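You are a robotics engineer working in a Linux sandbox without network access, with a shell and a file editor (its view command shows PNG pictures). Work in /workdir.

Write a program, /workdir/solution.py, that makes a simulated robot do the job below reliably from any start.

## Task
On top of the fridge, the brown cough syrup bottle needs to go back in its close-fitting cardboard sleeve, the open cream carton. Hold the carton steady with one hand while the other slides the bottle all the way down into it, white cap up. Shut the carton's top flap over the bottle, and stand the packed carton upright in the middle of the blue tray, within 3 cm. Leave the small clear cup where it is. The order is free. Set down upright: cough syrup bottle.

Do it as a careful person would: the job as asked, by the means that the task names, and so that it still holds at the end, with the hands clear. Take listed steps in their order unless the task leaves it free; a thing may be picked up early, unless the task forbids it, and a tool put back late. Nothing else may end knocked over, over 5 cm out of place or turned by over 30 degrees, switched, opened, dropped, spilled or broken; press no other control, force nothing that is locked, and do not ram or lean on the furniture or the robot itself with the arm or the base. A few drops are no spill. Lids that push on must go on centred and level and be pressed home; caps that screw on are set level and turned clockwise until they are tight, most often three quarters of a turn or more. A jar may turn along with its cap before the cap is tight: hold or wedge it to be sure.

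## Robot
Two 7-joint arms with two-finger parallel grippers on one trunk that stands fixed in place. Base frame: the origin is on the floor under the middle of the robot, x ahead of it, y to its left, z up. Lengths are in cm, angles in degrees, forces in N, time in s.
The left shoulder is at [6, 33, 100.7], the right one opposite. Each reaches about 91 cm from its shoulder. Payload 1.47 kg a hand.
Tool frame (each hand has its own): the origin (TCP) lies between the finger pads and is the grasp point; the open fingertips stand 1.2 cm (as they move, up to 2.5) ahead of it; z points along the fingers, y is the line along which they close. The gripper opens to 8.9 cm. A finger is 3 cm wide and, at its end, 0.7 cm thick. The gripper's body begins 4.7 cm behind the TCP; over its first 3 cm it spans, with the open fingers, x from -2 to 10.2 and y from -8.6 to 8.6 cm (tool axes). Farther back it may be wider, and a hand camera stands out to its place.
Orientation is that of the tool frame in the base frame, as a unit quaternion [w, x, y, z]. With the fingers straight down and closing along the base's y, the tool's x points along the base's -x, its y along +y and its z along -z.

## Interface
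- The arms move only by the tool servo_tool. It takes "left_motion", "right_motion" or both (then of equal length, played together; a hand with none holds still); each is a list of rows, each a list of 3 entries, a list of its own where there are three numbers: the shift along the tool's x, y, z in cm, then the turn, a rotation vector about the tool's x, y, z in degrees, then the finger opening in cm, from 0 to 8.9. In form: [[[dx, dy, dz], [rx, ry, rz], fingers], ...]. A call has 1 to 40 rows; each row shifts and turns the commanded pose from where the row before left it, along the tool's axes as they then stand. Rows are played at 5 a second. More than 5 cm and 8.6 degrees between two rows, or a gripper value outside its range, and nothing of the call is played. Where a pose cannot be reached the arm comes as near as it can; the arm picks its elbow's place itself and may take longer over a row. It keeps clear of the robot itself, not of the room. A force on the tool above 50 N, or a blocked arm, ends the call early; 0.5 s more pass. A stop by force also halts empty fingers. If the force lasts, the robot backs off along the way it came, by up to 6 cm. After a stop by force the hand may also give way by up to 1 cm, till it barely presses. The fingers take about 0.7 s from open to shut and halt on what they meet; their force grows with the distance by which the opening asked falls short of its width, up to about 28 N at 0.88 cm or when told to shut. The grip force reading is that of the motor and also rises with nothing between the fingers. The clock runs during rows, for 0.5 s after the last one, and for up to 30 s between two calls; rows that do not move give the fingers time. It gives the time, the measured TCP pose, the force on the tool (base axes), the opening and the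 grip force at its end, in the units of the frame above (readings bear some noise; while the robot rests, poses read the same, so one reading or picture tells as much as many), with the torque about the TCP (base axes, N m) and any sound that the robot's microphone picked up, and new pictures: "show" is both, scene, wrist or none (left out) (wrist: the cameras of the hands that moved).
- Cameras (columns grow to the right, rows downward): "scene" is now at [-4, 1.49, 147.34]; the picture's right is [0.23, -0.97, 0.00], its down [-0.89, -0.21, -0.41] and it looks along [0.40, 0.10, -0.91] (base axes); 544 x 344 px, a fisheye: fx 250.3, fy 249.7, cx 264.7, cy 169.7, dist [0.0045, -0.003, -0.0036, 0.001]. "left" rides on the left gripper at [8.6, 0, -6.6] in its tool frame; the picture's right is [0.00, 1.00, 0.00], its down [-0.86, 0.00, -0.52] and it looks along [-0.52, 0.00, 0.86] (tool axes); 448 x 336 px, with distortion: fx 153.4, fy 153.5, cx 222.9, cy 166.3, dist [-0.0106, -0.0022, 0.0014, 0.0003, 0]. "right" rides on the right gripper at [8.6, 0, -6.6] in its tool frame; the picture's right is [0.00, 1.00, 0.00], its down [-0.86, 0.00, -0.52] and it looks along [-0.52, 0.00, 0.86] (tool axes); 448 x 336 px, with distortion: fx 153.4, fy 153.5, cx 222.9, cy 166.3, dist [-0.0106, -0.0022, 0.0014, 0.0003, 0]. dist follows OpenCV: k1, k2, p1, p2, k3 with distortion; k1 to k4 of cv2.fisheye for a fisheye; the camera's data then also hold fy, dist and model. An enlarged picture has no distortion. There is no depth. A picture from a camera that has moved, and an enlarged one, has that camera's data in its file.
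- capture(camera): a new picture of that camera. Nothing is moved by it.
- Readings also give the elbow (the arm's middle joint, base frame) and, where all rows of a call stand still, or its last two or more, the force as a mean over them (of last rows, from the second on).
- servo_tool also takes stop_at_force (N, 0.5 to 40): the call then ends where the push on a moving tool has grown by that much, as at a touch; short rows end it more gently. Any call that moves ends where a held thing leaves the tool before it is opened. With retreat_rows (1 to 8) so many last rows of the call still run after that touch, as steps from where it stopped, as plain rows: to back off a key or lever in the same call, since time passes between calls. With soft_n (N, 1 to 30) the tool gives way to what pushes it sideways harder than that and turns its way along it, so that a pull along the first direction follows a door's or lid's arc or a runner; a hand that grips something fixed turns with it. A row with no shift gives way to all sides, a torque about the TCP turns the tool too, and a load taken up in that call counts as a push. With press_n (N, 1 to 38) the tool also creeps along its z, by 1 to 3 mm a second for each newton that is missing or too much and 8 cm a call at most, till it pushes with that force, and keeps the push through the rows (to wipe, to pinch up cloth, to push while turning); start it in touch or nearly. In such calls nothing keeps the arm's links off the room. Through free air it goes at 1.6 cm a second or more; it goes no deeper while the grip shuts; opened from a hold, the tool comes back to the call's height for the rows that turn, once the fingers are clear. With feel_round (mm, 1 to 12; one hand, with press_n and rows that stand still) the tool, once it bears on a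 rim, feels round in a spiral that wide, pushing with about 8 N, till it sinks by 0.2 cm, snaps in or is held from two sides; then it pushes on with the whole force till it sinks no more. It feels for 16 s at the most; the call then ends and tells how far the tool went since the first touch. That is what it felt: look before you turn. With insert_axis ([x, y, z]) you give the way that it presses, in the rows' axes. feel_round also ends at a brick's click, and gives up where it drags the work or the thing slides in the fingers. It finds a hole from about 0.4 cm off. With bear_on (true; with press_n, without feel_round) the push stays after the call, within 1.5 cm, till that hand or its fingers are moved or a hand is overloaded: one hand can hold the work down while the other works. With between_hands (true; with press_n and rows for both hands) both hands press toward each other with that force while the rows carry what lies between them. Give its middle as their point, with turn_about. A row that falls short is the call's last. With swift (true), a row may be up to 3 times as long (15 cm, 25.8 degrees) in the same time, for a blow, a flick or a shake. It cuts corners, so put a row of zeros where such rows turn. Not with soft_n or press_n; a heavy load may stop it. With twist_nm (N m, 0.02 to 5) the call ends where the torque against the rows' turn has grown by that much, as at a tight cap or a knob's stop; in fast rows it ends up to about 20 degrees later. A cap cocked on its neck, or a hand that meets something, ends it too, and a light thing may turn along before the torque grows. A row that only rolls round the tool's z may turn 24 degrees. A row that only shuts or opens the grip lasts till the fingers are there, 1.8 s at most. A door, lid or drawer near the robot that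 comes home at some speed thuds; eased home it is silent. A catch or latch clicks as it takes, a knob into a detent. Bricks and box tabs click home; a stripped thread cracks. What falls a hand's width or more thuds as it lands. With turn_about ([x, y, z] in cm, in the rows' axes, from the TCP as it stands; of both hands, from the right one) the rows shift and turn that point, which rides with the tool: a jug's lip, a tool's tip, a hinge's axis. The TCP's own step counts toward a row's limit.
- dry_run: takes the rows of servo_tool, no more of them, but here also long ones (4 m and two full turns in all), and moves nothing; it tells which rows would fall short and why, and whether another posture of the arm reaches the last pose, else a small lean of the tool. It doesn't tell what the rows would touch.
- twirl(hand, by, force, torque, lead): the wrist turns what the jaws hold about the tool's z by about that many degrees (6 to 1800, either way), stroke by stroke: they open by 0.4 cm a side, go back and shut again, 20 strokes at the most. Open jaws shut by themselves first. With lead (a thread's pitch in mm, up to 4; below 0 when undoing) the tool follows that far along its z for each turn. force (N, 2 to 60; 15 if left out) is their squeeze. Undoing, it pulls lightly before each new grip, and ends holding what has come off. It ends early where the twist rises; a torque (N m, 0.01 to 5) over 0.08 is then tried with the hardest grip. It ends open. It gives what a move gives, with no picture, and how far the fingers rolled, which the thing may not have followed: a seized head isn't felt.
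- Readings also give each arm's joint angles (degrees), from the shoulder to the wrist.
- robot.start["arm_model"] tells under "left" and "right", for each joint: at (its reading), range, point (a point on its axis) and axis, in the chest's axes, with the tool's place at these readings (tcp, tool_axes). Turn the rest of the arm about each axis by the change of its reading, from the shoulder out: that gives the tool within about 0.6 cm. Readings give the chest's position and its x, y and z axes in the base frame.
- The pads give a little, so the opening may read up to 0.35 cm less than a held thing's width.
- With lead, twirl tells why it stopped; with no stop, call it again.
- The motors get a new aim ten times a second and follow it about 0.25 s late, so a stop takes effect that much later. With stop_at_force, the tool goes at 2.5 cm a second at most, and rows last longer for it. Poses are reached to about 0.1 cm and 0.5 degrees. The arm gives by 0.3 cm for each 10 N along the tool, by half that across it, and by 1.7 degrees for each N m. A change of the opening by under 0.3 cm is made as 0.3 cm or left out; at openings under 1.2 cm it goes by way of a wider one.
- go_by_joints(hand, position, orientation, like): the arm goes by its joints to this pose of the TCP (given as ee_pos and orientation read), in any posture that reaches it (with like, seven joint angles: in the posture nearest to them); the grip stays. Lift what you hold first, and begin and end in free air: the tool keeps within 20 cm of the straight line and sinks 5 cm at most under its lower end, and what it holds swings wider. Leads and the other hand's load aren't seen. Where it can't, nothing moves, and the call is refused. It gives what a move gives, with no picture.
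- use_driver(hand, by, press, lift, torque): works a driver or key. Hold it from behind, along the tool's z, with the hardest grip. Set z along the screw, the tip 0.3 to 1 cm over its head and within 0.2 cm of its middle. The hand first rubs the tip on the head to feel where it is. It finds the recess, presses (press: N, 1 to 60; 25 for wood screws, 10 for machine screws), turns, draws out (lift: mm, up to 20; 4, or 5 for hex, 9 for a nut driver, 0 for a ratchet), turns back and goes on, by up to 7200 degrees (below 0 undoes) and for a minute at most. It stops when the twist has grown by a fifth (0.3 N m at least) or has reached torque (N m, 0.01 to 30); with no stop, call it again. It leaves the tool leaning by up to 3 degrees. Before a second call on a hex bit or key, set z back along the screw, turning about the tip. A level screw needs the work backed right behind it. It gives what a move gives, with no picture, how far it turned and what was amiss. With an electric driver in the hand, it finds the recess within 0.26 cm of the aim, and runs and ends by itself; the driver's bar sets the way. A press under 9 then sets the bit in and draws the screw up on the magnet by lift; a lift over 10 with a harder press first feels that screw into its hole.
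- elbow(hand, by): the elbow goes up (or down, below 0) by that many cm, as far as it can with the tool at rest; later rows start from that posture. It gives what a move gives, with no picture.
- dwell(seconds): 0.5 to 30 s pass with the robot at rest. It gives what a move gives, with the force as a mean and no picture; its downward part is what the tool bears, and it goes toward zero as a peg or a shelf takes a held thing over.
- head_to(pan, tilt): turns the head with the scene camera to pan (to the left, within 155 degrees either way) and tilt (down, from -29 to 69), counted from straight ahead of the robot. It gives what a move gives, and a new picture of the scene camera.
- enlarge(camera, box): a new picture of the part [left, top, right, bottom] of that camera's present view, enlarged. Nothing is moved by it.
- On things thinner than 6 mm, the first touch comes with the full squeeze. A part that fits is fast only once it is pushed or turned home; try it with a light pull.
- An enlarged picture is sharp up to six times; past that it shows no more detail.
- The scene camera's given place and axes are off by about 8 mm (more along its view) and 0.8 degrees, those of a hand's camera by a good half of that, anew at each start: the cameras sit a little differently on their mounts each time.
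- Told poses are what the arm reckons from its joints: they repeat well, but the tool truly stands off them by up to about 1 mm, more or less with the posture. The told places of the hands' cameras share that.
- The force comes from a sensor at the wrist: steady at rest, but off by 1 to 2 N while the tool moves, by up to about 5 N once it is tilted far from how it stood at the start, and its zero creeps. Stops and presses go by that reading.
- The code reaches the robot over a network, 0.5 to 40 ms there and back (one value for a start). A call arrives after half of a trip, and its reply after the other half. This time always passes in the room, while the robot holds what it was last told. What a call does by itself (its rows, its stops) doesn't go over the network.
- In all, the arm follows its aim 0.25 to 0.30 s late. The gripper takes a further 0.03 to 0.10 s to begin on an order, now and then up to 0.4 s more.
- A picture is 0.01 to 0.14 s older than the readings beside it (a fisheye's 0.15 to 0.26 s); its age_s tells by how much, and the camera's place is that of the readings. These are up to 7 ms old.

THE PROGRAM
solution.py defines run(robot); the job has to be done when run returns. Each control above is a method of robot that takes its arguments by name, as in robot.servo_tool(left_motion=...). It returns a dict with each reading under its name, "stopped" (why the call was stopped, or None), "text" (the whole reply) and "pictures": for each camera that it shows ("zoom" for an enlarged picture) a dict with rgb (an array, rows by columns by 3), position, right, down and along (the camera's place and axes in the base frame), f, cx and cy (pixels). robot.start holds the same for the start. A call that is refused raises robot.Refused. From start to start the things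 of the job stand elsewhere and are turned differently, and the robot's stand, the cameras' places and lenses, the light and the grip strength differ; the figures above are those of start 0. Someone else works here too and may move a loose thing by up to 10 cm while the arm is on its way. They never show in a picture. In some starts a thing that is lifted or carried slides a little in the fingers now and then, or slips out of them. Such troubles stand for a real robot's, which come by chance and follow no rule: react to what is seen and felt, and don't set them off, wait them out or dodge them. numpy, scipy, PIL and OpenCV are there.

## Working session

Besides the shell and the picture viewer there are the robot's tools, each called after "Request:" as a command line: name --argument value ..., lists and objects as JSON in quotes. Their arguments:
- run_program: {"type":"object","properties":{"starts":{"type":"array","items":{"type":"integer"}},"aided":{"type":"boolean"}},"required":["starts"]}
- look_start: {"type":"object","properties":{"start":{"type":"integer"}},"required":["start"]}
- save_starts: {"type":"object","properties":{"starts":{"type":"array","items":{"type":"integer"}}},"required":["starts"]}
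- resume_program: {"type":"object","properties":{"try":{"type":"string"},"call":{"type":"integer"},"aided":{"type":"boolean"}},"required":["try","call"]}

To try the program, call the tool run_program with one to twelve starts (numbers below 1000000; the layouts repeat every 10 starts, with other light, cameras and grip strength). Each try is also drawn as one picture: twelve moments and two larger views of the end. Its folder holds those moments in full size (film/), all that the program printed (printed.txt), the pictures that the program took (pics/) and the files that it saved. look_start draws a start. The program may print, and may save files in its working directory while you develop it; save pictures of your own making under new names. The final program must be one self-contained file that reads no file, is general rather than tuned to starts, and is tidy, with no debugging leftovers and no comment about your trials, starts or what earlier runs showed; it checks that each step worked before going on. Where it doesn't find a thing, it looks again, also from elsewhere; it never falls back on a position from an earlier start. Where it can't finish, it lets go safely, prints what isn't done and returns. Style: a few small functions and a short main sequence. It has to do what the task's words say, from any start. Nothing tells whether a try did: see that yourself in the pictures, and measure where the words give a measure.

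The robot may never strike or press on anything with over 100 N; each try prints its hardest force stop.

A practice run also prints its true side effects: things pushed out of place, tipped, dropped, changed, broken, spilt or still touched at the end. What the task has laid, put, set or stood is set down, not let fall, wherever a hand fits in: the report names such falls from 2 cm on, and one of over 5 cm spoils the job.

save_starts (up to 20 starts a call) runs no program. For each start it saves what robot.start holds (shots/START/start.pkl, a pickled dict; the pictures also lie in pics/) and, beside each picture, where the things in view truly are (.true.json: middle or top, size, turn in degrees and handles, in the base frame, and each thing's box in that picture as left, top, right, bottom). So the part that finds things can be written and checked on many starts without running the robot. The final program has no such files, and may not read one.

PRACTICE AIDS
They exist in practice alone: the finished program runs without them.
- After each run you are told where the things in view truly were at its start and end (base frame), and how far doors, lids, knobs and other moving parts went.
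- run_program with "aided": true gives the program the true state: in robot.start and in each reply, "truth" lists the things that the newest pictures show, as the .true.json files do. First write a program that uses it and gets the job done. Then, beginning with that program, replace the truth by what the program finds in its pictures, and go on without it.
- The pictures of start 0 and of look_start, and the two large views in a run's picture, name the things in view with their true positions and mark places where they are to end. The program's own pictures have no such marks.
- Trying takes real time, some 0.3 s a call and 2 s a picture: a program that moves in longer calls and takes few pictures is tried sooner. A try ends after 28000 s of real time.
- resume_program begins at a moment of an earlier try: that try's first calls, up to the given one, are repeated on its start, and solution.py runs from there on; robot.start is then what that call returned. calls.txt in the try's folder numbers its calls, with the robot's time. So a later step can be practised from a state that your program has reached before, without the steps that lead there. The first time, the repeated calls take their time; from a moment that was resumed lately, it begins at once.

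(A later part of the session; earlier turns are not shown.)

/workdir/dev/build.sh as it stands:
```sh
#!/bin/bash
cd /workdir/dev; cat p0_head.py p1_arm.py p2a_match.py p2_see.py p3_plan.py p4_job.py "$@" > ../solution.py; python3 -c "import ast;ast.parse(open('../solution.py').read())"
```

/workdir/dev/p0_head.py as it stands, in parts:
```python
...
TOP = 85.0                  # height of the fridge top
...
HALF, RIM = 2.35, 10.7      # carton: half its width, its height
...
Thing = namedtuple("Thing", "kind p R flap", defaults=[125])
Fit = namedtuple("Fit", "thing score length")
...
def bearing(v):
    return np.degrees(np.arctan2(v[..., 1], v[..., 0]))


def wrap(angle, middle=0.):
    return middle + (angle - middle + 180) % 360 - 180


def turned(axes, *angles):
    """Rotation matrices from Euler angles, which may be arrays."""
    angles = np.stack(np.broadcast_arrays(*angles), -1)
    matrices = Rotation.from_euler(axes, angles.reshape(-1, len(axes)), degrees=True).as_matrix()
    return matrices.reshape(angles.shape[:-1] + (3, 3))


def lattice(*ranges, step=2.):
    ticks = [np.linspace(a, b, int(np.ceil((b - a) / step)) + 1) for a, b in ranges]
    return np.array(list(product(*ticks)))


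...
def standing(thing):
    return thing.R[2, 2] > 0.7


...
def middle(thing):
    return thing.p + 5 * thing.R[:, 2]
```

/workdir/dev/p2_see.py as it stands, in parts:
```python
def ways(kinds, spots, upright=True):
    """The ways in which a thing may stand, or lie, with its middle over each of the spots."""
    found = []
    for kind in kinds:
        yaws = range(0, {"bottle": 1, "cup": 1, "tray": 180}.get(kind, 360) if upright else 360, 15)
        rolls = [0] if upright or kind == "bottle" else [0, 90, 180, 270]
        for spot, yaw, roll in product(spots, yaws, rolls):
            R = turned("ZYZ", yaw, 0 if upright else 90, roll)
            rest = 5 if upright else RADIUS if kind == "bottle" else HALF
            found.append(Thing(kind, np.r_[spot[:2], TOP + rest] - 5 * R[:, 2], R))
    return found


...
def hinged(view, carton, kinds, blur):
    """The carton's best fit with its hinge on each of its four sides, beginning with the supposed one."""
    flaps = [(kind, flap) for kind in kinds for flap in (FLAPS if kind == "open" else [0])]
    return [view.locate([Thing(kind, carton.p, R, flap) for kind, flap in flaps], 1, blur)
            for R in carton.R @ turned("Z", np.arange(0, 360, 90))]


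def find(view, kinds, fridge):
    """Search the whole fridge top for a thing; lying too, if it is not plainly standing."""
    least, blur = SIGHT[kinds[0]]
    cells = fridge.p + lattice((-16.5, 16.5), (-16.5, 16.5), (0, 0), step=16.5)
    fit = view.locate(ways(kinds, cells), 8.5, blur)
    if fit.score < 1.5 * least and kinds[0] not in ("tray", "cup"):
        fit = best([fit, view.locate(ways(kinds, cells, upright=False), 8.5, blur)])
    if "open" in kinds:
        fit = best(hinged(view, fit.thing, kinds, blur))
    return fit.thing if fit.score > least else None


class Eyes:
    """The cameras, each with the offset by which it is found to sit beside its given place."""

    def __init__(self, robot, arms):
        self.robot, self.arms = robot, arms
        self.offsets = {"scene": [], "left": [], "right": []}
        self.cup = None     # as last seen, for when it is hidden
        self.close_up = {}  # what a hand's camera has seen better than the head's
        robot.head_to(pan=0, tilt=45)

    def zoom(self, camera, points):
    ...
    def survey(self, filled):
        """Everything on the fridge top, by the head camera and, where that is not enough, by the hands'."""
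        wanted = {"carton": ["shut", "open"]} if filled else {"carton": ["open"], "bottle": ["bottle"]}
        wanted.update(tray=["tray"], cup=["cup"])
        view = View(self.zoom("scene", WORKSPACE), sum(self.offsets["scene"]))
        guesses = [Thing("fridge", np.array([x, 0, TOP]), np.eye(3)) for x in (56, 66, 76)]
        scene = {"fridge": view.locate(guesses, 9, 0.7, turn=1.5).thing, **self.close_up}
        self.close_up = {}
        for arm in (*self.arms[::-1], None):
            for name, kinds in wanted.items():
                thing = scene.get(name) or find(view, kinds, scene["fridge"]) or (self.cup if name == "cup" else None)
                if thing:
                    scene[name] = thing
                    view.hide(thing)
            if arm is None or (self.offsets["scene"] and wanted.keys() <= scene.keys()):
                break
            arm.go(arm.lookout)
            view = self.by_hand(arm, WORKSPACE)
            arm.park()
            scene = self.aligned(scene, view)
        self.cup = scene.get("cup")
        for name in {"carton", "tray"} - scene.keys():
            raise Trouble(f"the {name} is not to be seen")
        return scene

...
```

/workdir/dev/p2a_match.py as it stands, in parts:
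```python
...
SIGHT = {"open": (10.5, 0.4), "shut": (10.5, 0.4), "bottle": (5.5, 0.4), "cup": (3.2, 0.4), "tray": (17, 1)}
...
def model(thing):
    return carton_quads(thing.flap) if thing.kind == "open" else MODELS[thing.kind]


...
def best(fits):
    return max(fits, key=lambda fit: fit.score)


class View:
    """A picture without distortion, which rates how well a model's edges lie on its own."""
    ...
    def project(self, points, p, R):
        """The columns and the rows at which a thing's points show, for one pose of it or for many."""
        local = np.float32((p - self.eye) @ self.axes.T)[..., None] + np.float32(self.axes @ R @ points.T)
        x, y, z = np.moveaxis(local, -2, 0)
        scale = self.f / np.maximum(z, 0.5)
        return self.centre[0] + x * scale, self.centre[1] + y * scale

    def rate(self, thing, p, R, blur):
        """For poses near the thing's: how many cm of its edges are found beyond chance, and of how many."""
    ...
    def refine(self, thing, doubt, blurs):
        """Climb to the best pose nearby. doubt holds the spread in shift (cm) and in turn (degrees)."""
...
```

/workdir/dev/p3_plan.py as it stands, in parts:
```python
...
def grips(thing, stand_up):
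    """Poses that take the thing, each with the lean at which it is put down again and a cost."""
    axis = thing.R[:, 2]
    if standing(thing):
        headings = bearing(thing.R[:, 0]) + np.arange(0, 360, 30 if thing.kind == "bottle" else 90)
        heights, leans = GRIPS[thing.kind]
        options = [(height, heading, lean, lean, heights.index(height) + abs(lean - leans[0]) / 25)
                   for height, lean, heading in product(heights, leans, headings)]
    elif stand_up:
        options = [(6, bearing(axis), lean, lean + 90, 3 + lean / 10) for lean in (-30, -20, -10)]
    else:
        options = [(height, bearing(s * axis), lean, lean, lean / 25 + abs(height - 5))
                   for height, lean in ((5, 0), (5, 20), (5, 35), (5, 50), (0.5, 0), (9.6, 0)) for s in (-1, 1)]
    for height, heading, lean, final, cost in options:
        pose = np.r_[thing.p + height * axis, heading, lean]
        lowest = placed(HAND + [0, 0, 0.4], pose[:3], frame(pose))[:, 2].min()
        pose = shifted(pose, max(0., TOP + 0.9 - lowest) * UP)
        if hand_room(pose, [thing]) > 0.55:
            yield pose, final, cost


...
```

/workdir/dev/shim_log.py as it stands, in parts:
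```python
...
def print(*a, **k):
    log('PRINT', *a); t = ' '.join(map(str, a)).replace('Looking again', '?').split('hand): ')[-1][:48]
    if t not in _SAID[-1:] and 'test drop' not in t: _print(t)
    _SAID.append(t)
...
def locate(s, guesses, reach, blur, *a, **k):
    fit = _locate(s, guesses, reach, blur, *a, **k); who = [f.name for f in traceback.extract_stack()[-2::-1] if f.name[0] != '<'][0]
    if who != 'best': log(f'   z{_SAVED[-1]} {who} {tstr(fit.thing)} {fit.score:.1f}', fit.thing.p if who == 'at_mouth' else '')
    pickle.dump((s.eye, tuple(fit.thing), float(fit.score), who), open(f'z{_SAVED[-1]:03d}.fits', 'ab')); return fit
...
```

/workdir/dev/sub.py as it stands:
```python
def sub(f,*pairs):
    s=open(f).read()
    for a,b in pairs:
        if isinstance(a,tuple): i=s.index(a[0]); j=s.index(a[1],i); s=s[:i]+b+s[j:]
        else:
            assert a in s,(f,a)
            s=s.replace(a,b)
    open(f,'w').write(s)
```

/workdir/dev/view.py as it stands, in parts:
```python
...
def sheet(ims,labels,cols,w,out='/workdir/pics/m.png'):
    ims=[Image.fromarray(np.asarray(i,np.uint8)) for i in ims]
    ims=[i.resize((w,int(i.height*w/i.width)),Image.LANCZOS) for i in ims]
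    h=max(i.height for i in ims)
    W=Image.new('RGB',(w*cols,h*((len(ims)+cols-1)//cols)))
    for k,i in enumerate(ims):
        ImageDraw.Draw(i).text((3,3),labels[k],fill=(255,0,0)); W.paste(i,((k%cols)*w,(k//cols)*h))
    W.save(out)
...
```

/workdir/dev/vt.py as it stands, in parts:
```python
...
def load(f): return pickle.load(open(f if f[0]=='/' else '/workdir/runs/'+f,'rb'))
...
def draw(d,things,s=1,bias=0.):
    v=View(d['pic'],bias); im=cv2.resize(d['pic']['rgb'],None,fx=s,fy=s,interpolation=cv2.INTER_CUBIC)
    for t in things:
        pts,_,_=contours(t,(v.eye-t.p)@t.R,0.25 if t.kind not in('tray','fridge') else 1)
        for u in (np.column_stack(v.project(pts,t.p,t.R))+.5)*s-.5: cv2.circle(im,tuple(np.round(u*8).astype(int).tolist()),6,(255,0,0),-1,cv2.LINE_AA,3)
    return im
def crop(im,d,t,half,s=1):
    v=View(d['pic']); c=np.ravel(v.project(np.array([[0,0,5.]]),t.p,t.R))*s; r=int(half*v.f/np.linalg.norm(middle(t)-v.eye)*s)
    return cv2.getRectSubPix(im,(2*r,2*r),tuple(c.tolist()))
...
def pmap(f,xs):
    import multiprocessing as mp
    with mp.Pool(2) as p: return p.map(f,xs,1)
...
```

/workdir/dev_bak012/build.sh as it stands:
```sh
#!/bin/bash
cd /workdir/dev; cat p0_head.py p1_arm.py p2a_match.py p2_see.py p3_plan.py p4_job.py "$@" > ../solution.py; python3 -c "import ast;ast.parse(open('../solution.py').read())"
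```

```bash
cd /workdir/dev && cat vt.py && ./build.sh shim_log.py && python3 - <<'E'
import glob,pickle,numpy as np
for f in sorted(glob.glob('/workdir/runs/01[3-6]_*/z*_scene.pkl')):
    d=pickle.load(open(f,'rb'))
    if not d['truth']: continue
    T=d['truth']
    if f.endswith('016_start9/z165_scene.pkl'): print(T)
E
```

```text
# vision test helpers
import os; os.environ["OMP_NUM_THREADS"]="1"; os.environ["OPENBLAS_NUM_THREADS"]="1"
import sys,pickle,glob,time,numpy as np,cv2
src=''.join(open('/workdir/dev/'+f).read() for f in ('p0_head.py','p2a_match.py','p2_see.py','p3_plan.py'))
exec(compile(src,'sol','exec'))
from view import sheet
np.set_printoptions(precision=2,suppress=True,linewidth=170)
def load(f): return pickle.load(open(f if f[0]=='/' else '/workdir/runs/'+f,'rb'))
def true(d,kind):
    T=d['truth']; t=T.get('carton' if kind in('open','shut') else 'tray_top' if kind=='tray' else kind)
    if t is None: return None
    if kind=='tray': return Thing(kind,np.r_[t['top'][:2],TOP],turned('Z',t['yaw']))
    return Thing(kind,np.r_[t['centre'][:2],t['foot_top_z'][0]],turned('Z',t['yaw']+90))
def draw(d,things,s=1,bias=0.):
    v=View(d['pic'],bias); im=cv2.resize(d['pic']['rgb'],None,fx=s,fy=s,interpolation=cv2.INTER_CUBIC)
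    for t in things:
        pts,_,_=contours(t,(v.eye-t.p)@t.R,0.25 if t.kind not in('tray','fridge') else 1)
        for u in (np.column_stack(v.project(pts,t.p,t.R))+.5)*s-.5: cv2.circle(im,tuple(np.round(u*8).astype(int).tolist()),6,(255,0,0),-1,cv2.LINE_AA,3)
    return im
def crop(im,d,t,half,s=1):
    v=View(d['pic']); c=np.ravel(v.project(np.array([[0,0,5.]]),t.p,t.R))*s; r=int(half*v.f/np.linalg.norm(middle(t)-v.eye)*s)
    return cv2.getRectSubPix(im,(2*r,2*r),tuple(c.tolist()))
cv2.setNumThreads(1)
def pmap(f,xs):
    import multiprocessing as mp
    with mp.Pool(2) as p: return p.map(f,xs,1)
FRONT=[42.3,37.3,37.6,46.7,47,32.5,37.8,42.8,42.3,47.4]; FY=[2,2,2,7,2,2,2,2,-3,2]
[{'name': 'cough syrup bottle', 'centre': [64.4, 9.9, 87.2], 'size': [3.8, 3.8, 9.6], 'yaw': -83.0, 'tilt': 90, 'foot_top_z': [84.5, 89.8]}, {'name': 'opened cough syrup carton', 'centre': [64.2, 10.0, 87.3], 'size': [4.7, 4.7, 10.7], 'yaw': -83.0, 'tilt': 90, 'foot_top_z': [85.0, 89.7]}, {'name': 'opened cough syrup carton', 'top': [59.2, 9.4, 87.3], 'size': [4.2, 4.2], 'yaw': -83.0}, {'name': 'cough syrup carton flap', 'centre': [69.6, 10.7, 87.3], 'handles': [[69.6, 10.7, 89.7]], 'moves': 'turns', 'axis': [-0.12, 0.99, 0.0], 'pivot': [69.5, 10.7, 85.0], 'now': -0.0, 'shut_open': [0.0, 170.0]}, {'name': 'blue stock tray', 'top': [81.4, -2.9, 85.3], 'size': [17.0, 28.0], 'yaw': -176.0}]
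```

```bash
cd /workdir/dev && cat > t20.py <<'E'
from vt import *
rows=[]
for f in sorted(glob.glob('/workdir/runs/01[3-6]_*/z*_*.pkl')):
    d=load(f)
    if not d['truth']: continue
    for t in d['truth']:
        if t.get('tilt',0)>45 and 'centre' in t and 'carton' in t['name']:
            fl=[x for x in d['truth'] if 'flap' in x['name']]
            print(f.split('runs/')[1],d['pic']['rgb'].shape,t['centre'],t['yaw'],t['tilt'],fl and fl[0]['now'])
E
python3 t20.py; ls /workdir/runs/010_start17 | tail -8
```

```text
013_start3/z120_scene.pkl (544, 544, 3) [66.8, 9.3, 87.7] -139.0 90 -0.0
013_start3/z123_left.pkl (333, 448, 3) [66.8, 9.3, 87.7] -139.0 90 -0.0
013_start3/z129_right.pkl (333, 448, 3) [66.8, 9.3, 87.7] -139.0 90 -0.0
013_start3/z136_left.pkl (333, 448, 3) [66.8, 9.3, 87.7] -139.0 90 -0.0
013_start3/z141_scene.pkl (544, 544, 3) [66.8, 9.3, 87.7] -139.0 90 -0.0
013_start3/z149_left.pkl (333, 448, 3) [66.8, 9.3, 87.7] -139.0 90 -0.0
013_start3/z152_left.pkl (333, 448, 3) [66.8, 9.3, 87.7] -139.0 90 -0.0
013_start3/z155_left.pkl (333, 448, 3) [66.8, 9.3, 87.7] -139.0 90 -0.0
013_start3/z164_scene.pkl (544, 544, 3) [66.9, 9.9, 87.7] 117.0 90 0.0
013_start3/z167_left.pkl (333, 448, 3) [66.9, 9.9, 87.7] 117.0 90 0.0
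013_start3/z173_right.pkl (333, 448, 3) [66.9, 9.9, 87.7] 117.0 90 []
013_start3/z184_left.pkl (333, 448, 3) [66.9, 9.9, 87.7] 117.0 90 0.0
013_start3/z187_left.pkl (333, 448, 3) [66.9, 9.9, 87.7] 117.0 90 0.0
013_start3/z190_left.pkl (333, 448, 3) [66.9, 9.9, 87.7] 117.0 90 0.0
013_start3/z203_scene.pkl (544, 544, 3) [51.6, -8.6, 87.3] 114.0 90 0.0
013_start3/z207_right.pkl (333, 448, 3) [51.6, -8.6, 87.3] 114.0 90 0.0
013_start3/z210_right.pkl (333, 448, 3) [51.6, -8.6, 87.3] 114.0 90 0.0
013_start3/z213_right.pkl (333, 448, 3) [51.6, -8.6, 87.3] 114.0 90 0.0
013_start3/z222_scene.pkl (544, 544, 3) [51.6, -8.6, 87.3] 117.0 90 0.0
013_start3/z226_right.pkl (333, 448, 3) [51.6, -8.6, 87.3] 117.0 90 0.0
013_start3/z229_right.pkl (333, 448, 3) [51.6, -8.6, 87.3] 117.0 90 0.0
013_start3/z232_right.pkl (333, 448, 3) [51.6, -8.6, 87.3] 117.0 90 0.0
013_start3/z248_scene.pkl (544, 544, 3) [51.7, -8.9, 87.3] 81.0 90 0.0
013_start3/z252_right.pkl (333, 448, 3) [51.7, -8.9, 87.3] 81.0 90 0.0
013_start3/z255_right.pkl (333, 448, 3) [51.7, -8.9, 87.3] 81.0 90 0.0
013_start3/z258_right.pkl (333, 448, 3) [51.7, -8.9, 87.3] 81.0 90 0.0
013_start3/z267_scene.pkl (544, 544, 3) [50.2, -9.6, 87.3] 160.0 90 0.0
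013_start3/z271_right.pkl (333, 448, 3) [50.2, -9.6, 87.3] 160.0 90 0.0
013_start3/z274_right.pkl (333, 448, 3) [50.2, -9.6, 87.3] 160.0 90 0.0
013_start3/z277_right.pkl (333, 448, 3) [50.2, -9.6, 87.3] 160.0 90 0.0
013_start3/z293_scene.pkl (544, 544, 3) [50.3, -9.8, 87.3] -178.0 90 0.0
013_start3/z297_right.pkl (333, 448, 3) [50.3, -9.8, 87.3] -178.0 90 0.0
013_start3/z300_right.pkl (333, 448, 3) [50.3, -9.8, 87.3] -178.0 90 0.0
013_start3/z303_right.pkl (333, 448, 3) [50.3, -9.8, 87.3] -178.0 90 0.0
013_start3/z319_scene.pkl (544, 544, 3) [50.4, -9.9, 87.3] 175.0 90 0.0
013_start3/z323_right.pkl (333, 448, 3) [50.4, -9.9, 87.3] 175.0 90 0.0
013_start3/z326_right.pkl (333, 448, 3) [50.4, -9.9, 87.3] 175.0 90 0.0
013_start3/z329_right.pkl (333, 448, 3) [50.4, -9.9, 87.3] 175.0 90 0.0
013_start3/z345_scene.pkl (544, 544, 3) [50.3, -9.8, 87.3] 175.0 90 0.0
013_start3/z349_right.pkl (333, 448, 3) [50.3, -9.8, 87.3] 175.0 90 0.0
013_start3/z352_right.pkl (333, 448, 3) [50.3, -9.8, 87.3] 175.0 90 0.0
013_start3/z355_right.pkl (333, 448, 3) [50.3, -9.8, 87.3] 175.0 90 0.0
013_start3/z371_scene.pkl (544, 544, 3) [50.3, -9.7, 87.3] 176.0 90 0.0
013_start3/z375_right.pkl (333, 448, 3) [50.3, -9.7, 87.3] 176.0 90 0.0
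013_start3/z378_right.pkl (333, 448, 3) [50.3, -9.7, 87.3] 176.0 90 0.0
013_start3/z381_right.pkl (333, 448, 3) [50.3, -9.7, 87.3] 176.0 90 0.0
013_start3/z397_scene.pkl (544, 544, 3) [50.9, -10.4, 87.3] 167.0 90 0.0
013_start3/z401_right.pkl (333, 448, 3) [50.9, -10.4, 87.3] 167.0 90 0.0
013_start3/z404_right.pkl (333, 448, 3) [50.9, -10.4, 87.3] 167.0 90 0.0
013_start3/z407_right.pkl (333, 448, 3) [50.9, -10.4, 87.3] 167.0 90 0.0
013_start3/z423_scene.pkl (544, 544, 3) [51.1, -10.6, 87.3] 159.0 90 0.0
013_start3/z427_right.pkl (333, 448, 3) [51.1, -10.6, 87.3] 159.0 90 0.0
013_start3/z430_right.pkl (333, 448, 3) [51.1, -10.6, 87.3] 159.0 90 0.0
013_start3/z433_right.pkl (333, 448, 3) [51.1, -10.6, 87.3] 159.0 90 0.0
016_start0/z106_scene.pkl (544, 544, 3) [49.5, 7.1, 87.3] 135.0 90 0.0
016_start0/z110_right.pkl (333, 448, 3) [49.5, 7.1, 87.3] 135.0 90 0.0
016_start0/z113_right.pkl (333, 448, 3) [49.5, 7.1, 87.3] 135.0 90 0.0
016_start0/z116_right.pkl (333, 448, 3) [49.5, 7.1, 87.3] 135.0 90 0.0
016_start7/z136_scene.pkl (544, 544, 3) [84.1, 3.2, 87.7] 93.0 90 0.0
016_start7/z138_scene.pkl (544, 544, 3) [84.1, 3.2, 87.7] 93.0 90 0.0
016_start7/z140_scene.pkl (544, 544, 3) [84.1, 3.2, 87.7] 93.0 90 0.0
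016_start7/z142_scene.pkl (544, 544, 3) [84.1, 3.2, 87.7] 93.0 90 0.0
016_start7/z144_scene.pkl (544, 544, 3) [84.1, 3.2, 87.7] 93.0 90 0.0
016_start7/z146_scene.pkl (544, 544, 3) [84.1, 3.2, 87.7] 93.0 90 0.0
016_start7/z148_scene.pkl (544, 544, 3) [84.1, 3.2, 87.7] 93.0 90 0.0
016_start7/z150_scene.pkl (544, 544, 3) [84.1, 3.2, 87.7] 93.0 90 0.0
016_start7/z152_scene.pkl (544, 544, 3) [84.1, 3.2, 87.7] 93.0 90 0.0
016_start7/z154_scene.pkl (544, 544, 3) [84.1, 3.2, 87.7] 93.0 90 0.0
016_start7/z156_scene.pkl (544, 544, 3) [84.1, 3.2, 87.7] 93.0 90 0.0
016_start7/z158_scene.pkl (544, 544, 3) [84.1, 3.2, 87.7] 93.0 90 0.0
016_start7/z160_scene.pkl (544, 544, 3) [84.1, 3.2, 87.7] 93.0 90 0.0
016_start7/z162_scene.pkl (544, 544, 3) [84.1, 3.2, 87.7] 93.0 90 0.0
016_start7/z164_scene.pkl (544, 544, 3) [84.1, 3.2, 87.7] 93.0 90 0.0
016_start7/z166_scene.pkl (544, 544, 3) [84.1, 3.2, 87.7] 93.0 90 0.0
016_start9/z165_scene.pkl (544, 544, 3) [64.2, 10.0, 87.3] -83.0 90 -0.0
016_start9/z168_left.pkl (333, 448, 3) [64.2, 10.0, 87.3] -83.0 90 -0.0
016_start9/z174_right.pkl (333, 448, 3) [64.2, 10.0, 87.3] -83.0 90 []
016_start9/z179_scene.pkl (544, 544, 3) [64.2, 10.0, 87.3] -83.0 90 []
016_start9/z182_left.pkl (333, 448, 3) [64.2, 10.0, 87.3] -83.0 90 []
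016_start9/z188_right.pkl (333, 448, 3) [64.2, 10.0, 87.3] -83.0 90 []
016_start9/z193_scene.pkl (544, 544, 3) [64.2, 10.0, 87.3] -83.0 90 []
016_start9/z196_left.pkl (333, 448, 3) [64.2, 10.0, 87.3] -83.0 90 []
016_start9/z202_right.pkl (333, 448, 3) [64.2, 10.0, 87.3] -83.0 90 []
016_start9/z207_scene.pkl (544, 544, 3) [64.2, 10.0, 87.3] -83.0 90 []
016_start9/z210_left.pkl (333, 448, 3) [64.2, 10.0, 87.3] -83.0 90 []
016_start9/z216_right.pkl (333, 448, 3) [64.2, 10.0, 87.3] -83.0 90 []
016_start9/z221_scene.pkl (544, 544, 3) [64.2, 10.0, 87.3] -83.0 90 []
016_start9/z224_left.pkl (333, 448, 3) [64.2, 10.0, 87.3] -83.0 90 []
016_start9/z230_right.pkl (333, 448, 3) [64.2, 10.0, 87.3] -83.0 90 []
016_start9/z235_scene.pkl (544, 544, 3) [64.2, 10.0, 87.3] -83.0 90 []
016_start9/z238_left.pkl (333, 448, 3) [64.2, 10.0, 87.3] -83.0 90 []
016_start9/z244_right.pkl (333, 448, 3) [64.2, 10.0, 87.3] -83.0 90 []
016_start9/z249_scene.pkl (544, 544, 3) [64.2, 10.0, 87.3] -83.0 90 []
016_start9/z252_left.pkl (333, 448, 3) [64.2, 10.0, 87.3] -83.0 90 []
016_start9/z258_right.pkl (333, 448, 3) [64.2, 10.0, 87.3] -83.0 90 []
016_start9/z263_scene.pkl (544, 544, 3) [64.2, 10.0, 87.3] -83.0 90 []
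016_start9/z266_left.pkl (333, 448, 3) [64.2, 10.0, 87.3] -83.0 90 []
016_start9/z272_right.pkl (333, 448, 3) [64.2, 10.0, 87.3] -83.0 90 []
016_start9/z277_scene.pkl (544, 544, 3) [64.2, 10.0, 87.3] -83.0 90 []
016_start9/z280_left.pkl (333, 448, 3) [64.2, 10.0, 87.3] -83.0 90 []
016_start9/z286_right.pkl (333, 448, 3) [64.2, 10.0, 87.3] -83.0 90 []
016_start9/z291_scene.pkl (544, 544, 3) [64.2, 10.0, 87.3] -83.0 90 []
016_start9/z294_left.pkl (333, 448, 3) [64.2, 10.0, 87.3] -83.0 90 []
016_start9/z300_right.pkl (333, 448, 3) [64.2, 10.0, 87.3] -83.0 90 []
016_start9/z305_scene.pkl (544, 544, 3) [64.2, 10.0, 87.3] -83.0 90 []
016_start9/z308_left.pkl (333, 448, 3) [64.2, 10.0, 87.3] -83.0 90 []
016_start9/z314_right.pkl (333, 448, 3) [64.2, 10.0, 87.3] -83.0 90 []
016_start9/z319_scene.pkl (544, 544, 3) [64.2, 10.0, 87.3] -83.0 90 []
016_start9/z322_left.pkl (333, 448, 3) [64.2, 10.0, 87.3] -83.0 90 []
016_start9/z328_right.pkl (333, 448, 3) [64.2, 10.0, 87.3] -83.0 90 []
016_start9/z333_scene.pkl (544, 544, 3) [64.2, 10.0, 87.3] -83.0 90 []
016_start9/z336_left.pkl (333, 448, 3) [64.2, 10.0, 87.3] -83.0 90 []
016_start9/z342_right.pkl (333, 448, 3) [64.2, 10.0, 87.3] -83.0 90 []
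016_start9/z347_scene.pkl (544, 544, 3) [64.2, 10.0, 87.3] -83.0 90 []
016_start9/z350_left.pkl (333, 448, 3) [64.2, 10.0, 87.3] -83.0 90 []
016_start9/z356_right.pkl (333, 448, 3) [64.2, 10.0, 87.3] -83.0 90 []
016_start9/z361_scene.pkl (544, 544, 3) [64.2, 10.0, 87.3] -83.0 90 []
016_start9/z364_left.pkl (333, 448, 3) [64.2, 10.0, 87.3] -83.0 90 []
016_start9/z370_right.pkl (333, 448, 3) [64.2, 10.0, 87.3] -83.0 90 []
d23_survey.pkl
d24_close.pkl
film
film.png
log.txt
pics
printed.txt
solution.py
```

```bash
cd /workdir/dev && cat > t20.py <<'E'
from vt import *
L=[('013_start3',n) for n in (120,164,203,248,293)]+[('016_start0',106),('016_start7',136),('016_start9',165),('016_start9',179)]
def fits(run,n):
    out=[]; f=open(f'/workdir/runs/{run}/z{n:03d}.fits','rb')
    try:
        while 1: out.append(pickle.load(f))
    except EOFError: return out
def one(a):
    run,n=a; d=load(f'{run}/z{n:03d}_scene.pkl'); F=fits(run,n); eye=F[0][0]; fr=Thing(*F[0][1])
    v=View(d['pic'],eye-d['pic']['position']); t=[x for x in d['truth'] if 'carton' in x['name'] and 'centre' in x][0]
    c=np.array(t['centre']); cells=fr.p+lattice((-16.5,16.5),(-16.5,16.5),(0,0),step=16.5); out=f'{run} {n} '
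    for blur in (.4,.6):
        t0=time.time(); shifts=lattice((-8.5,8.5),(-8.5,8.5),(0,0),step=1.5*blur); rough=[]
        for g in ways(['shut','open'],cells,upright=False):
            s,l=v.rate(g,g.p+shifts,g.R,blur); rough.append(Fit(g._replace(p=g.p+shifts[s.argmax()]),s.max(),l))
        rough.sort(key=lambda f:-f.score)
        ok=[i for i,f in enumerate(rough) if np.linalg.norm((middle(f.thing)-c)[:2])<3 and abs(wrap(bearing(f.thing.R[:,2])-t['yaw']-90))<16]
        out+=f'| blur {blur} {time.time()-t0:.0f}s ranks {ok[:4]} {[round(float(rough[i].score),1) for i in ok[:2]]} top {rough[0].score:.1f} '
        if ok: out+=f'ref {v.refine(rough[ok[0]].thing,[.5,.5,0,0,0,5],[.32,.2,.12]).score:.1f}'
    return out
for o in pmap(one,L): print(o)
E
timeout 560 python3 t20.py
```

```text
013_start3 120 | blur 0.4 4s ranks [266, 279, 335, 510] [-1.0, -1.1] top 6.4 ref -2.0| blur 0.6 2s ranks [248, 257, 280, 455] [0.2, 0.2] top 7.3 ref -2.3
013_start3 164 | blur 0.4 5s ranks [813, 836, 1029, 1425] [-3.8, -3.9] top 7.6 ref -4.4| blur 0.6 2s ranks [385, 462, 469, 585] [-0.7, -1.1] top 7.1 ref -3.1
013_start3 203 | blur 0.4 4s ranks [273, 281, 448, 632] [-0.7, -0.7] top 10.5 ref -2.8| blur 0.6 3s ranks [361, 1528] [-0.3, -5.6] top 9.7 ref 0.2
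013_start3 248 | blur 0.4 5s ranks [255, 433] [-0.7, -1.8] top 9.9 ref 5.8| blur 0.6 3s ranks [196] [1.0] top 8.4 ref -4.1
013_start3 293 | blur 0.4 4s ranks [940, 1031, 1057] [-4.0, -4.4] top 9.7 ref -4.6| blur 0.6 2s ranks [733] [-2.1] top 10.8 ref 1.9
016_start0 106 | blur 0.4 5s ranks [391, 395, 601, 756] [-1.2, -1.2] top 10.9 ref -3.1| blur 0.6 2s ranks [227, 317, 328, 345] [1.2, 0.5] top 9.2 ref -1.1
016_start7 136 | blur 0.4 5s ranks [5, 11, 13, 29] [8.7, 8.3] top 9.8 ref 9.2| blur 0.6 3s ranks [15, 17, 18, 31] [7.4, 7.0] top 10.0 ref 12.0
016_start9 165 | blur 0.4 5s ranks [67, 79, 80, 90] [3.2, 2.9] top 8.6 ref 16.8| blur 0.6 3s ranks [171, 254, 280, 351] [1.8, 0.8] top 9.8 ref 7.6
016_start9 179 | blur 0.4 4s ranks [56, 64, 67, 69] [3.6, 3.4] top 8.8 ref 17.5| blur 0.6 2s ranks [320, 339, 346, 357] [0.2, -0.0] top 7.7 ref 7.6
```

```bash
cd /workdir/dev && cat > t20.py <<'E'
from vt import *
L=[('013_start3',n) for n in (120,164,203,248,293)]+[('016_start0',106),('016_start7',136),('016_start9',165),('016_start9',179)]
def fits(run,n):
    out=[]; f=open(f'/workdir/runs/{run}/z{n:03d}.fits','rb')
    try:
        while 1: out.append(pickle.load(f))
    except EOFError: return out
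def setup(a):
    run,n=a; d=load(f'{run}/z{n:03d}_scene.pkl'); F=fits(run,n); eye=F[0][0]; fr=Thing(*F[0][1])
    v=View(d['pic'],eye-d['pic']['position']); t=[x for x in d['truth'] if 'carton' in x['name'] and 'centre' in x][0]
    return d,v,fr,t
def one(a):
    d,v,fr,t=setup(a); c=np.array(t['centre'])
    fl=[x for x in d['truth'] if 'carton' in x['name'] and 'top' in x][0]; ax=c-fl['top']; ax[2]=0
    F=[v.locate([Thing('shut',np.r_[c[:2],87.35]-5.35*R[:,2],R)],2.5,.4) for R in turned('ZYZ',bearing(ax),90,np.arange(0,360,90))]
    b=best(F); im=crop(draw(d,[b.thing],4,v.eye-d['pic']['position']),d,b.thing,11,4); raw=crop(cv2.resize(d['pic']['rgb'],None,fx=4,fy=4),d,b.thing,11,4)
    return a,b,[round(float(f.score),1) for f in F],(middle(b.thing)-c).round(1),round(bearing(ax)),raw
if __name__=='__main__':
    R=pmap(one,L)
    for r in R: print(r[0],r[2:5])
    pickle.dump({r[0]:tuple(r[1].thing) for r in R},open('lying.pkl','wb'))
    sheet([r[5] for r in R],[str(r[0]) for r in R],5,220)
E
timeout 560 python3 t20.py
```

```text
('013_start3', 120) ([-1.0, 7.1, 8.3, 6.1], array([ 0.2,  0. , -0.4]), 159)
('013_start3', 164) ([-2.1, 6.9, 7.9, 5.8], array([-0.2, -0.6, -0.4]), 162)
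('013_start3', 203) ([2.1, 15.2, 9.9, 19.7], array([-1.3, -1.7,  0. ]), 129)
('013_start3', 248) ([2.9, 15.3, 9.1, 18.7], array([-1.3, -1.7,  0. ]), 128)
('013_start3', 293) ([4.1, 15.0, 11.2, 20.3], array([-1.3, -1.7,  0. ]), 133)
('016_start0', 106) ([2.0, 19.2, 10.9, 11.3], array([-0.3,  0.9,  0. ]), -62)
('016_start7', 136) ([10.4, 13.0, 13.1, 13.5], array([ 0.7, -0.7, -0.4]), -1)
('016_start9', 165) ([16.8, 10.6, 10.9, 10.2], array([-0.1,  0.2,  0. ]), 7)
('016_start9', 179) ([17.2, 8.6, 8.4, 9.5], array([-0.2, -0.1,  0. ]), 7)
```

View /workdir/pics/m.png

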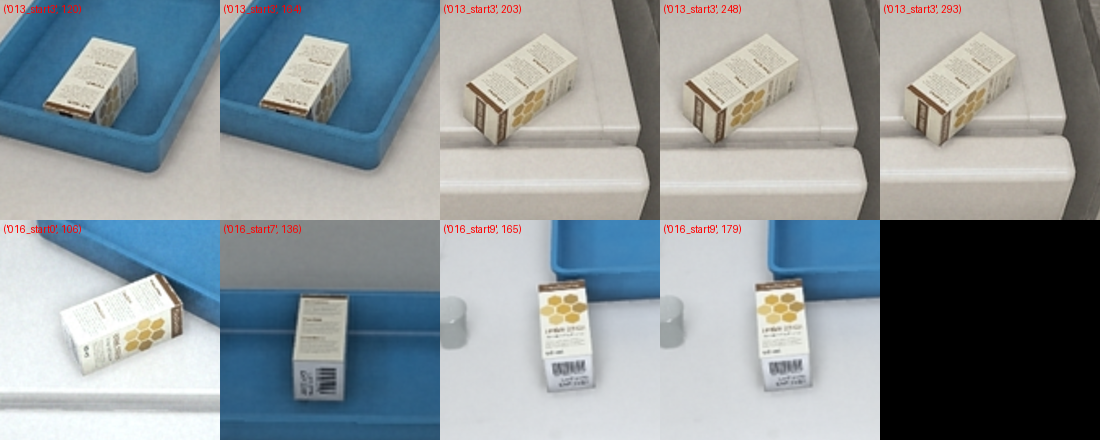

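```bash
cd /workdir/dev && cat t3.py && cat > t21.py <<'E'
from t20 import *
import sys
TR=pickle.load(open('lying.pkl','rb'))
def ways2(kinds, spots, step):
    found = []
    for kind in kinds:
        for spot, yaw, roll in product(spots, np.arange(0,360,step), [0,90,180,270]):
            R = turned("ZYZ", yaw, 90, roll)
            found.append(Thing(kind, np.r_[spot[:2], TOP + HALF] - 5 * R[:, 2], R))
    return found
def one(a):
    d,v,fr,t=setup(a); tr=Thing(*TR[a]); cells=fr.p+lattice((-16.5,16.5),(-16.5,16.5),(0,0),step=16.5); out=f'{a} '
    for blank in (0,1):
        if blank:
            tray=find(v,['tray'],fr)
            for q in [np.vstack([quad for quad,_ in model(tray)])]:
                o=cv2.convexHull(np.column_stack(v.project(q,tray.p,tray.R)).astype('i4')); cv2.polylines(v.free,[o],True,0,5)
            v.slopes={}
        for step in (7.5,):
            t0=time.time(); f=v.locate(ways2(['shut'],cells,step),8.5,.4); g=best(hinged(v,f.thing,['shut','open'],.4))
            out+=f'| b{blank} s{step} {time.time()-t0:.0f}s {f.score:.1f}->{g.score:.1f} {g.thing.kind} d={np.linalg.norm(middle(g.thing)-middle(tr)):.1f} dz={g.thing.R[:,2]@tr.R[:,2]:.2f} dx={g.thing.R[:,0]@tr.R[:,0]:.1f}'
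    return out
for o in pmap(one,L): print(o)
E
timeout 560 python3 t21.py
```

```text
from vt import *
def one(f):
    d=load(f); v=View(d['pic']); t0=time.time(); out={}
    fr=v.locate([Thing('fridge',np.array([x,2,TOP]),np.eye(3)) for x in (58,68,78)],7,.7,turn=1.5)
    l=int(f.split('start')[1].split('/')[0])%10
    out['fridge']=(fr.score,(fr.thing.p-[FRONT[l]+26.5,FY[l],TOP])[:2],0)
    cells=fr.thing.p+lattice((-16.5,16.5),(-16.5,16.5),(0,0),step=16.5)
    for name,kinds in (('carton',('shut','open') if d['packed'] else ('open',)),('bottle',('bottle',)),('tray',('tray',)),('cup',('cup',))):
        t=true(d,kinds[0]); blur=1 if name=='tray' else .4
        fit=v.locate(ways(kinds,cells),8.5,blur)
        if name=='carton':
            fits=sorted([v.locate([Thing(k,fit.thing.p,turned('Z',a)@fit.thing.R)],1,.4) for k in kinds for a in (0,90,180,270)],key=lambda x:-x.score)
            out['nomargin'+t.kind]=(fits[0].score-[x for x in fits[1:] if not d['packed'] or x.thing.kind!=fits[0].thing.kind][0].score,0,0); fit=fits[0]
        if name=='bottle' and d['packed']:
            out['nobottle']=(fit.score,np.zeros(2),0); fit=v.locate(ways(kinds,cells,False),8.5,blur); out['nobottle_lying']=(fit.score,np.zeros(2),0); continue
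        if t is None: out['no'+name]=(fit.score,np.zeros(2),0); continue
        yaw=wrap(bearing(fit.thing.R[:,0])-bearing(t.R[:,0]))
        yaw={'tray':wrap(2*yaw)/2,'open':yaw,'shut':wrap(4*yaw)/4}.get(t.kind,0)+1000*(fit.thing.kind!=t.kind)
        out[t.kind]=(fit.score,(fit.thing.p-t.p)[:2],yaw); v.hide(fit.thing)
        if name in('cup','tray'): out['no2'+name]=(v.locate(ways(kinds,cells),8.5,blur).score,np.zeros(2),0)
    return f.split('start')[1][:-11],out,time.time()-t0
F=[f for f in sorted(glob.glob('/workdir/runs/0[01][089]*/d*survey.pkl')) if load(f)['truth']['carton']['tilt']<10]
R=pmap(one,F); pickle.dump(R,open('/tmp/t3.pkl','wb'))
print(len(R),np.mean([r[2] for r in R]))
for k in ('fridge','open','nomarginopen','shut','nomarginshut','bottle','nobottle','nobottle_lying','tray','no2tray','cup','nocup','no2cup'):
    A=[(r[0],)+r[1][k]+(np.mean([r[1][j][1] for j in ('open','shut','bottle','tray') if j in r[1]],0),) for r in R if k in r[1]]
    if not A: continue
    s=np.sort([a[1] for a in A]).round(1); print(k,len(A),'scores',s[:12 if k=='cup' else 4],np.median(s).round(2),s[-3:])
    if k[:2]=='no': continue
    res=np.array([np.linalg.norm(a[2]-a[4]) for a in A]); print('   residual',np.sort(res)[[len(A)//2,-3,-2,-1]],[(a[0],round(float(a[1]),1),a[2].round(1).tolist(),round(a[3])) for a,e in zip(A,res) if e>2.5 or abs(a[3])>6][:14])
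('013_start3', 120) | b0 s7.5 5s 7.5->8.6 open d=0.1 dz=1.00 dx=-0.0| b1 s7.5 6s 6.3->6.9 open d=0.1 dz=1.00 dx=-0.0
('013_start3', 164) | b0 s7.5 5s 7.0->8.7 open d=0.6 dz=1.00 dx=1.0| b1 s7.5 5s 7.4->7.3 open d=0.1 dz=1.00 dx=0.0
('013_start3', 203) | b0 s7.5 6s 19.8->18.8 shut d=0.0 dz=1.00 dx=1.0| b1 s7.5 6s 19.8->18.8 shut d=0.0 dz=1.00 dx=1.0
('013_start3', 248) | b0 s7.5 5s 18.5->19.1 shut d=0.0 dz=1.00 dx=1.0| b1 s7.5 5s 18.5->19.1 shut d=0.0 dz=1.00 dx=1.0
('013_start3', 293) | b0 s7.5 5s 19.9->20.3 shut d=0.0 dz=1.00 dx=1.0| b1 s7.5 5s 19.9->20.3 shut d=0.0 dz=1.00 dx=1.0
('016_start0', 106) | b0 s7.5 5s 18.6->18.4 open d=0.0 dz=1.00 dx=1.0| b1 s7.5 5s 16.1->14.2 open d=0.0 dz=1.00 dx=1.0
('016_start7', 136) | b0 s7.5 5s 14.2->14.4 shut d=0.0 dz=1.00 dx=1.0| b1 s7.5 5s 14.4->14.2 shut d=0.0 dz=1.00 dx=1.0
('016_start9', 165) | b0 s7.5 5s 17.2->17.9 open d=0.0 dz=1.00 dx=1.0| b1 s7.5 5s 8.3->8.5 shut d=15.8 dz=-0.08 dx=-1.0
('016_start9', 179) | b0 s7.5 5s 10.7->17.4 open d=0.0 dz=1.00 dx=1.0| b1 s7.5 5s 8.5->8.8 shut d=15.8 dz=-0.08 dx=-1.0
```

```bash
cd /workdir/dev && python3 - <<'E'
from sub import sub
sub('p2_see.py',
('''        yaws = range(0, {"bottle": 1, "cup": 1, "tray": 180}.get(kind, 360) if upright else 360, 15)
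''','''        yaws = range(0, {"bottle": 1, "cup": 1, "tray": 180}.get(kind, 360), 15) if upright else np.arange(0, 360, 7.5)
'''),
(('def find(view','class Eyes'),'''def find(view, kinds, fridge, lenient):
    """Search the whole fridge top for a thing; lying too, as the first of the kinds, if it is not plainly standing."""
    least, blur = SIGHT[kinds[0]]
    cells = fridge.p + lattice((-16.5, 16.5), (-16.5, 16.5), (0, 0), step=16.5)
    fit = view.locate(ways(kinds, cells), 8.5, blur)
    if fit.score < 1.5 * least and kinds[0] not in ("tray", "cup"):
        fit = best([fit, view.locate(ways(kinds[:1], cells, upright=False), 8.5, blur)])
    if "open" in kinds:
        fit = best(hinged(view, fit.thing, kinds if standing(fit.thing) else kinds[:1], blur))
    return fit.thing if fit.score > (0.6 if lenient else 1) * least else None


'''),
('''        self.close_up = {}  # what a hand's camera has seen better than the head's
''','''        self.close_up = {}  # what a hand's camera has seen better than the head's
        self.missed = ()    # what the last survey did not find, and may be half hidden
'''),
('''                thing = scene.get(name) or find(view, kinds, scene["fridge"]) or (self.cup if name == "cup" else None)
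''','''                thing = scene.get(name) or find(view, kinds, scene["fridge"], name in self.missed)
                thing = thing or (self.cup if name == "cup" else None)
'''),
('''        self.cup = scene.get("cup")
        for name in {"carton", "tray"} - scene.keys():
''','''        self.cup, self.missed = scene.get("cup"), {"carton", "tray"} - scene.keys()
        for name in self.missed:
'''))
sub('p3_plan.py',('(5, 50), (0.5, 0)','(5, 50), (5, 62), (0.5, 0)'))
E
./build.sh shim_log.py
```

```text
(no output)
```

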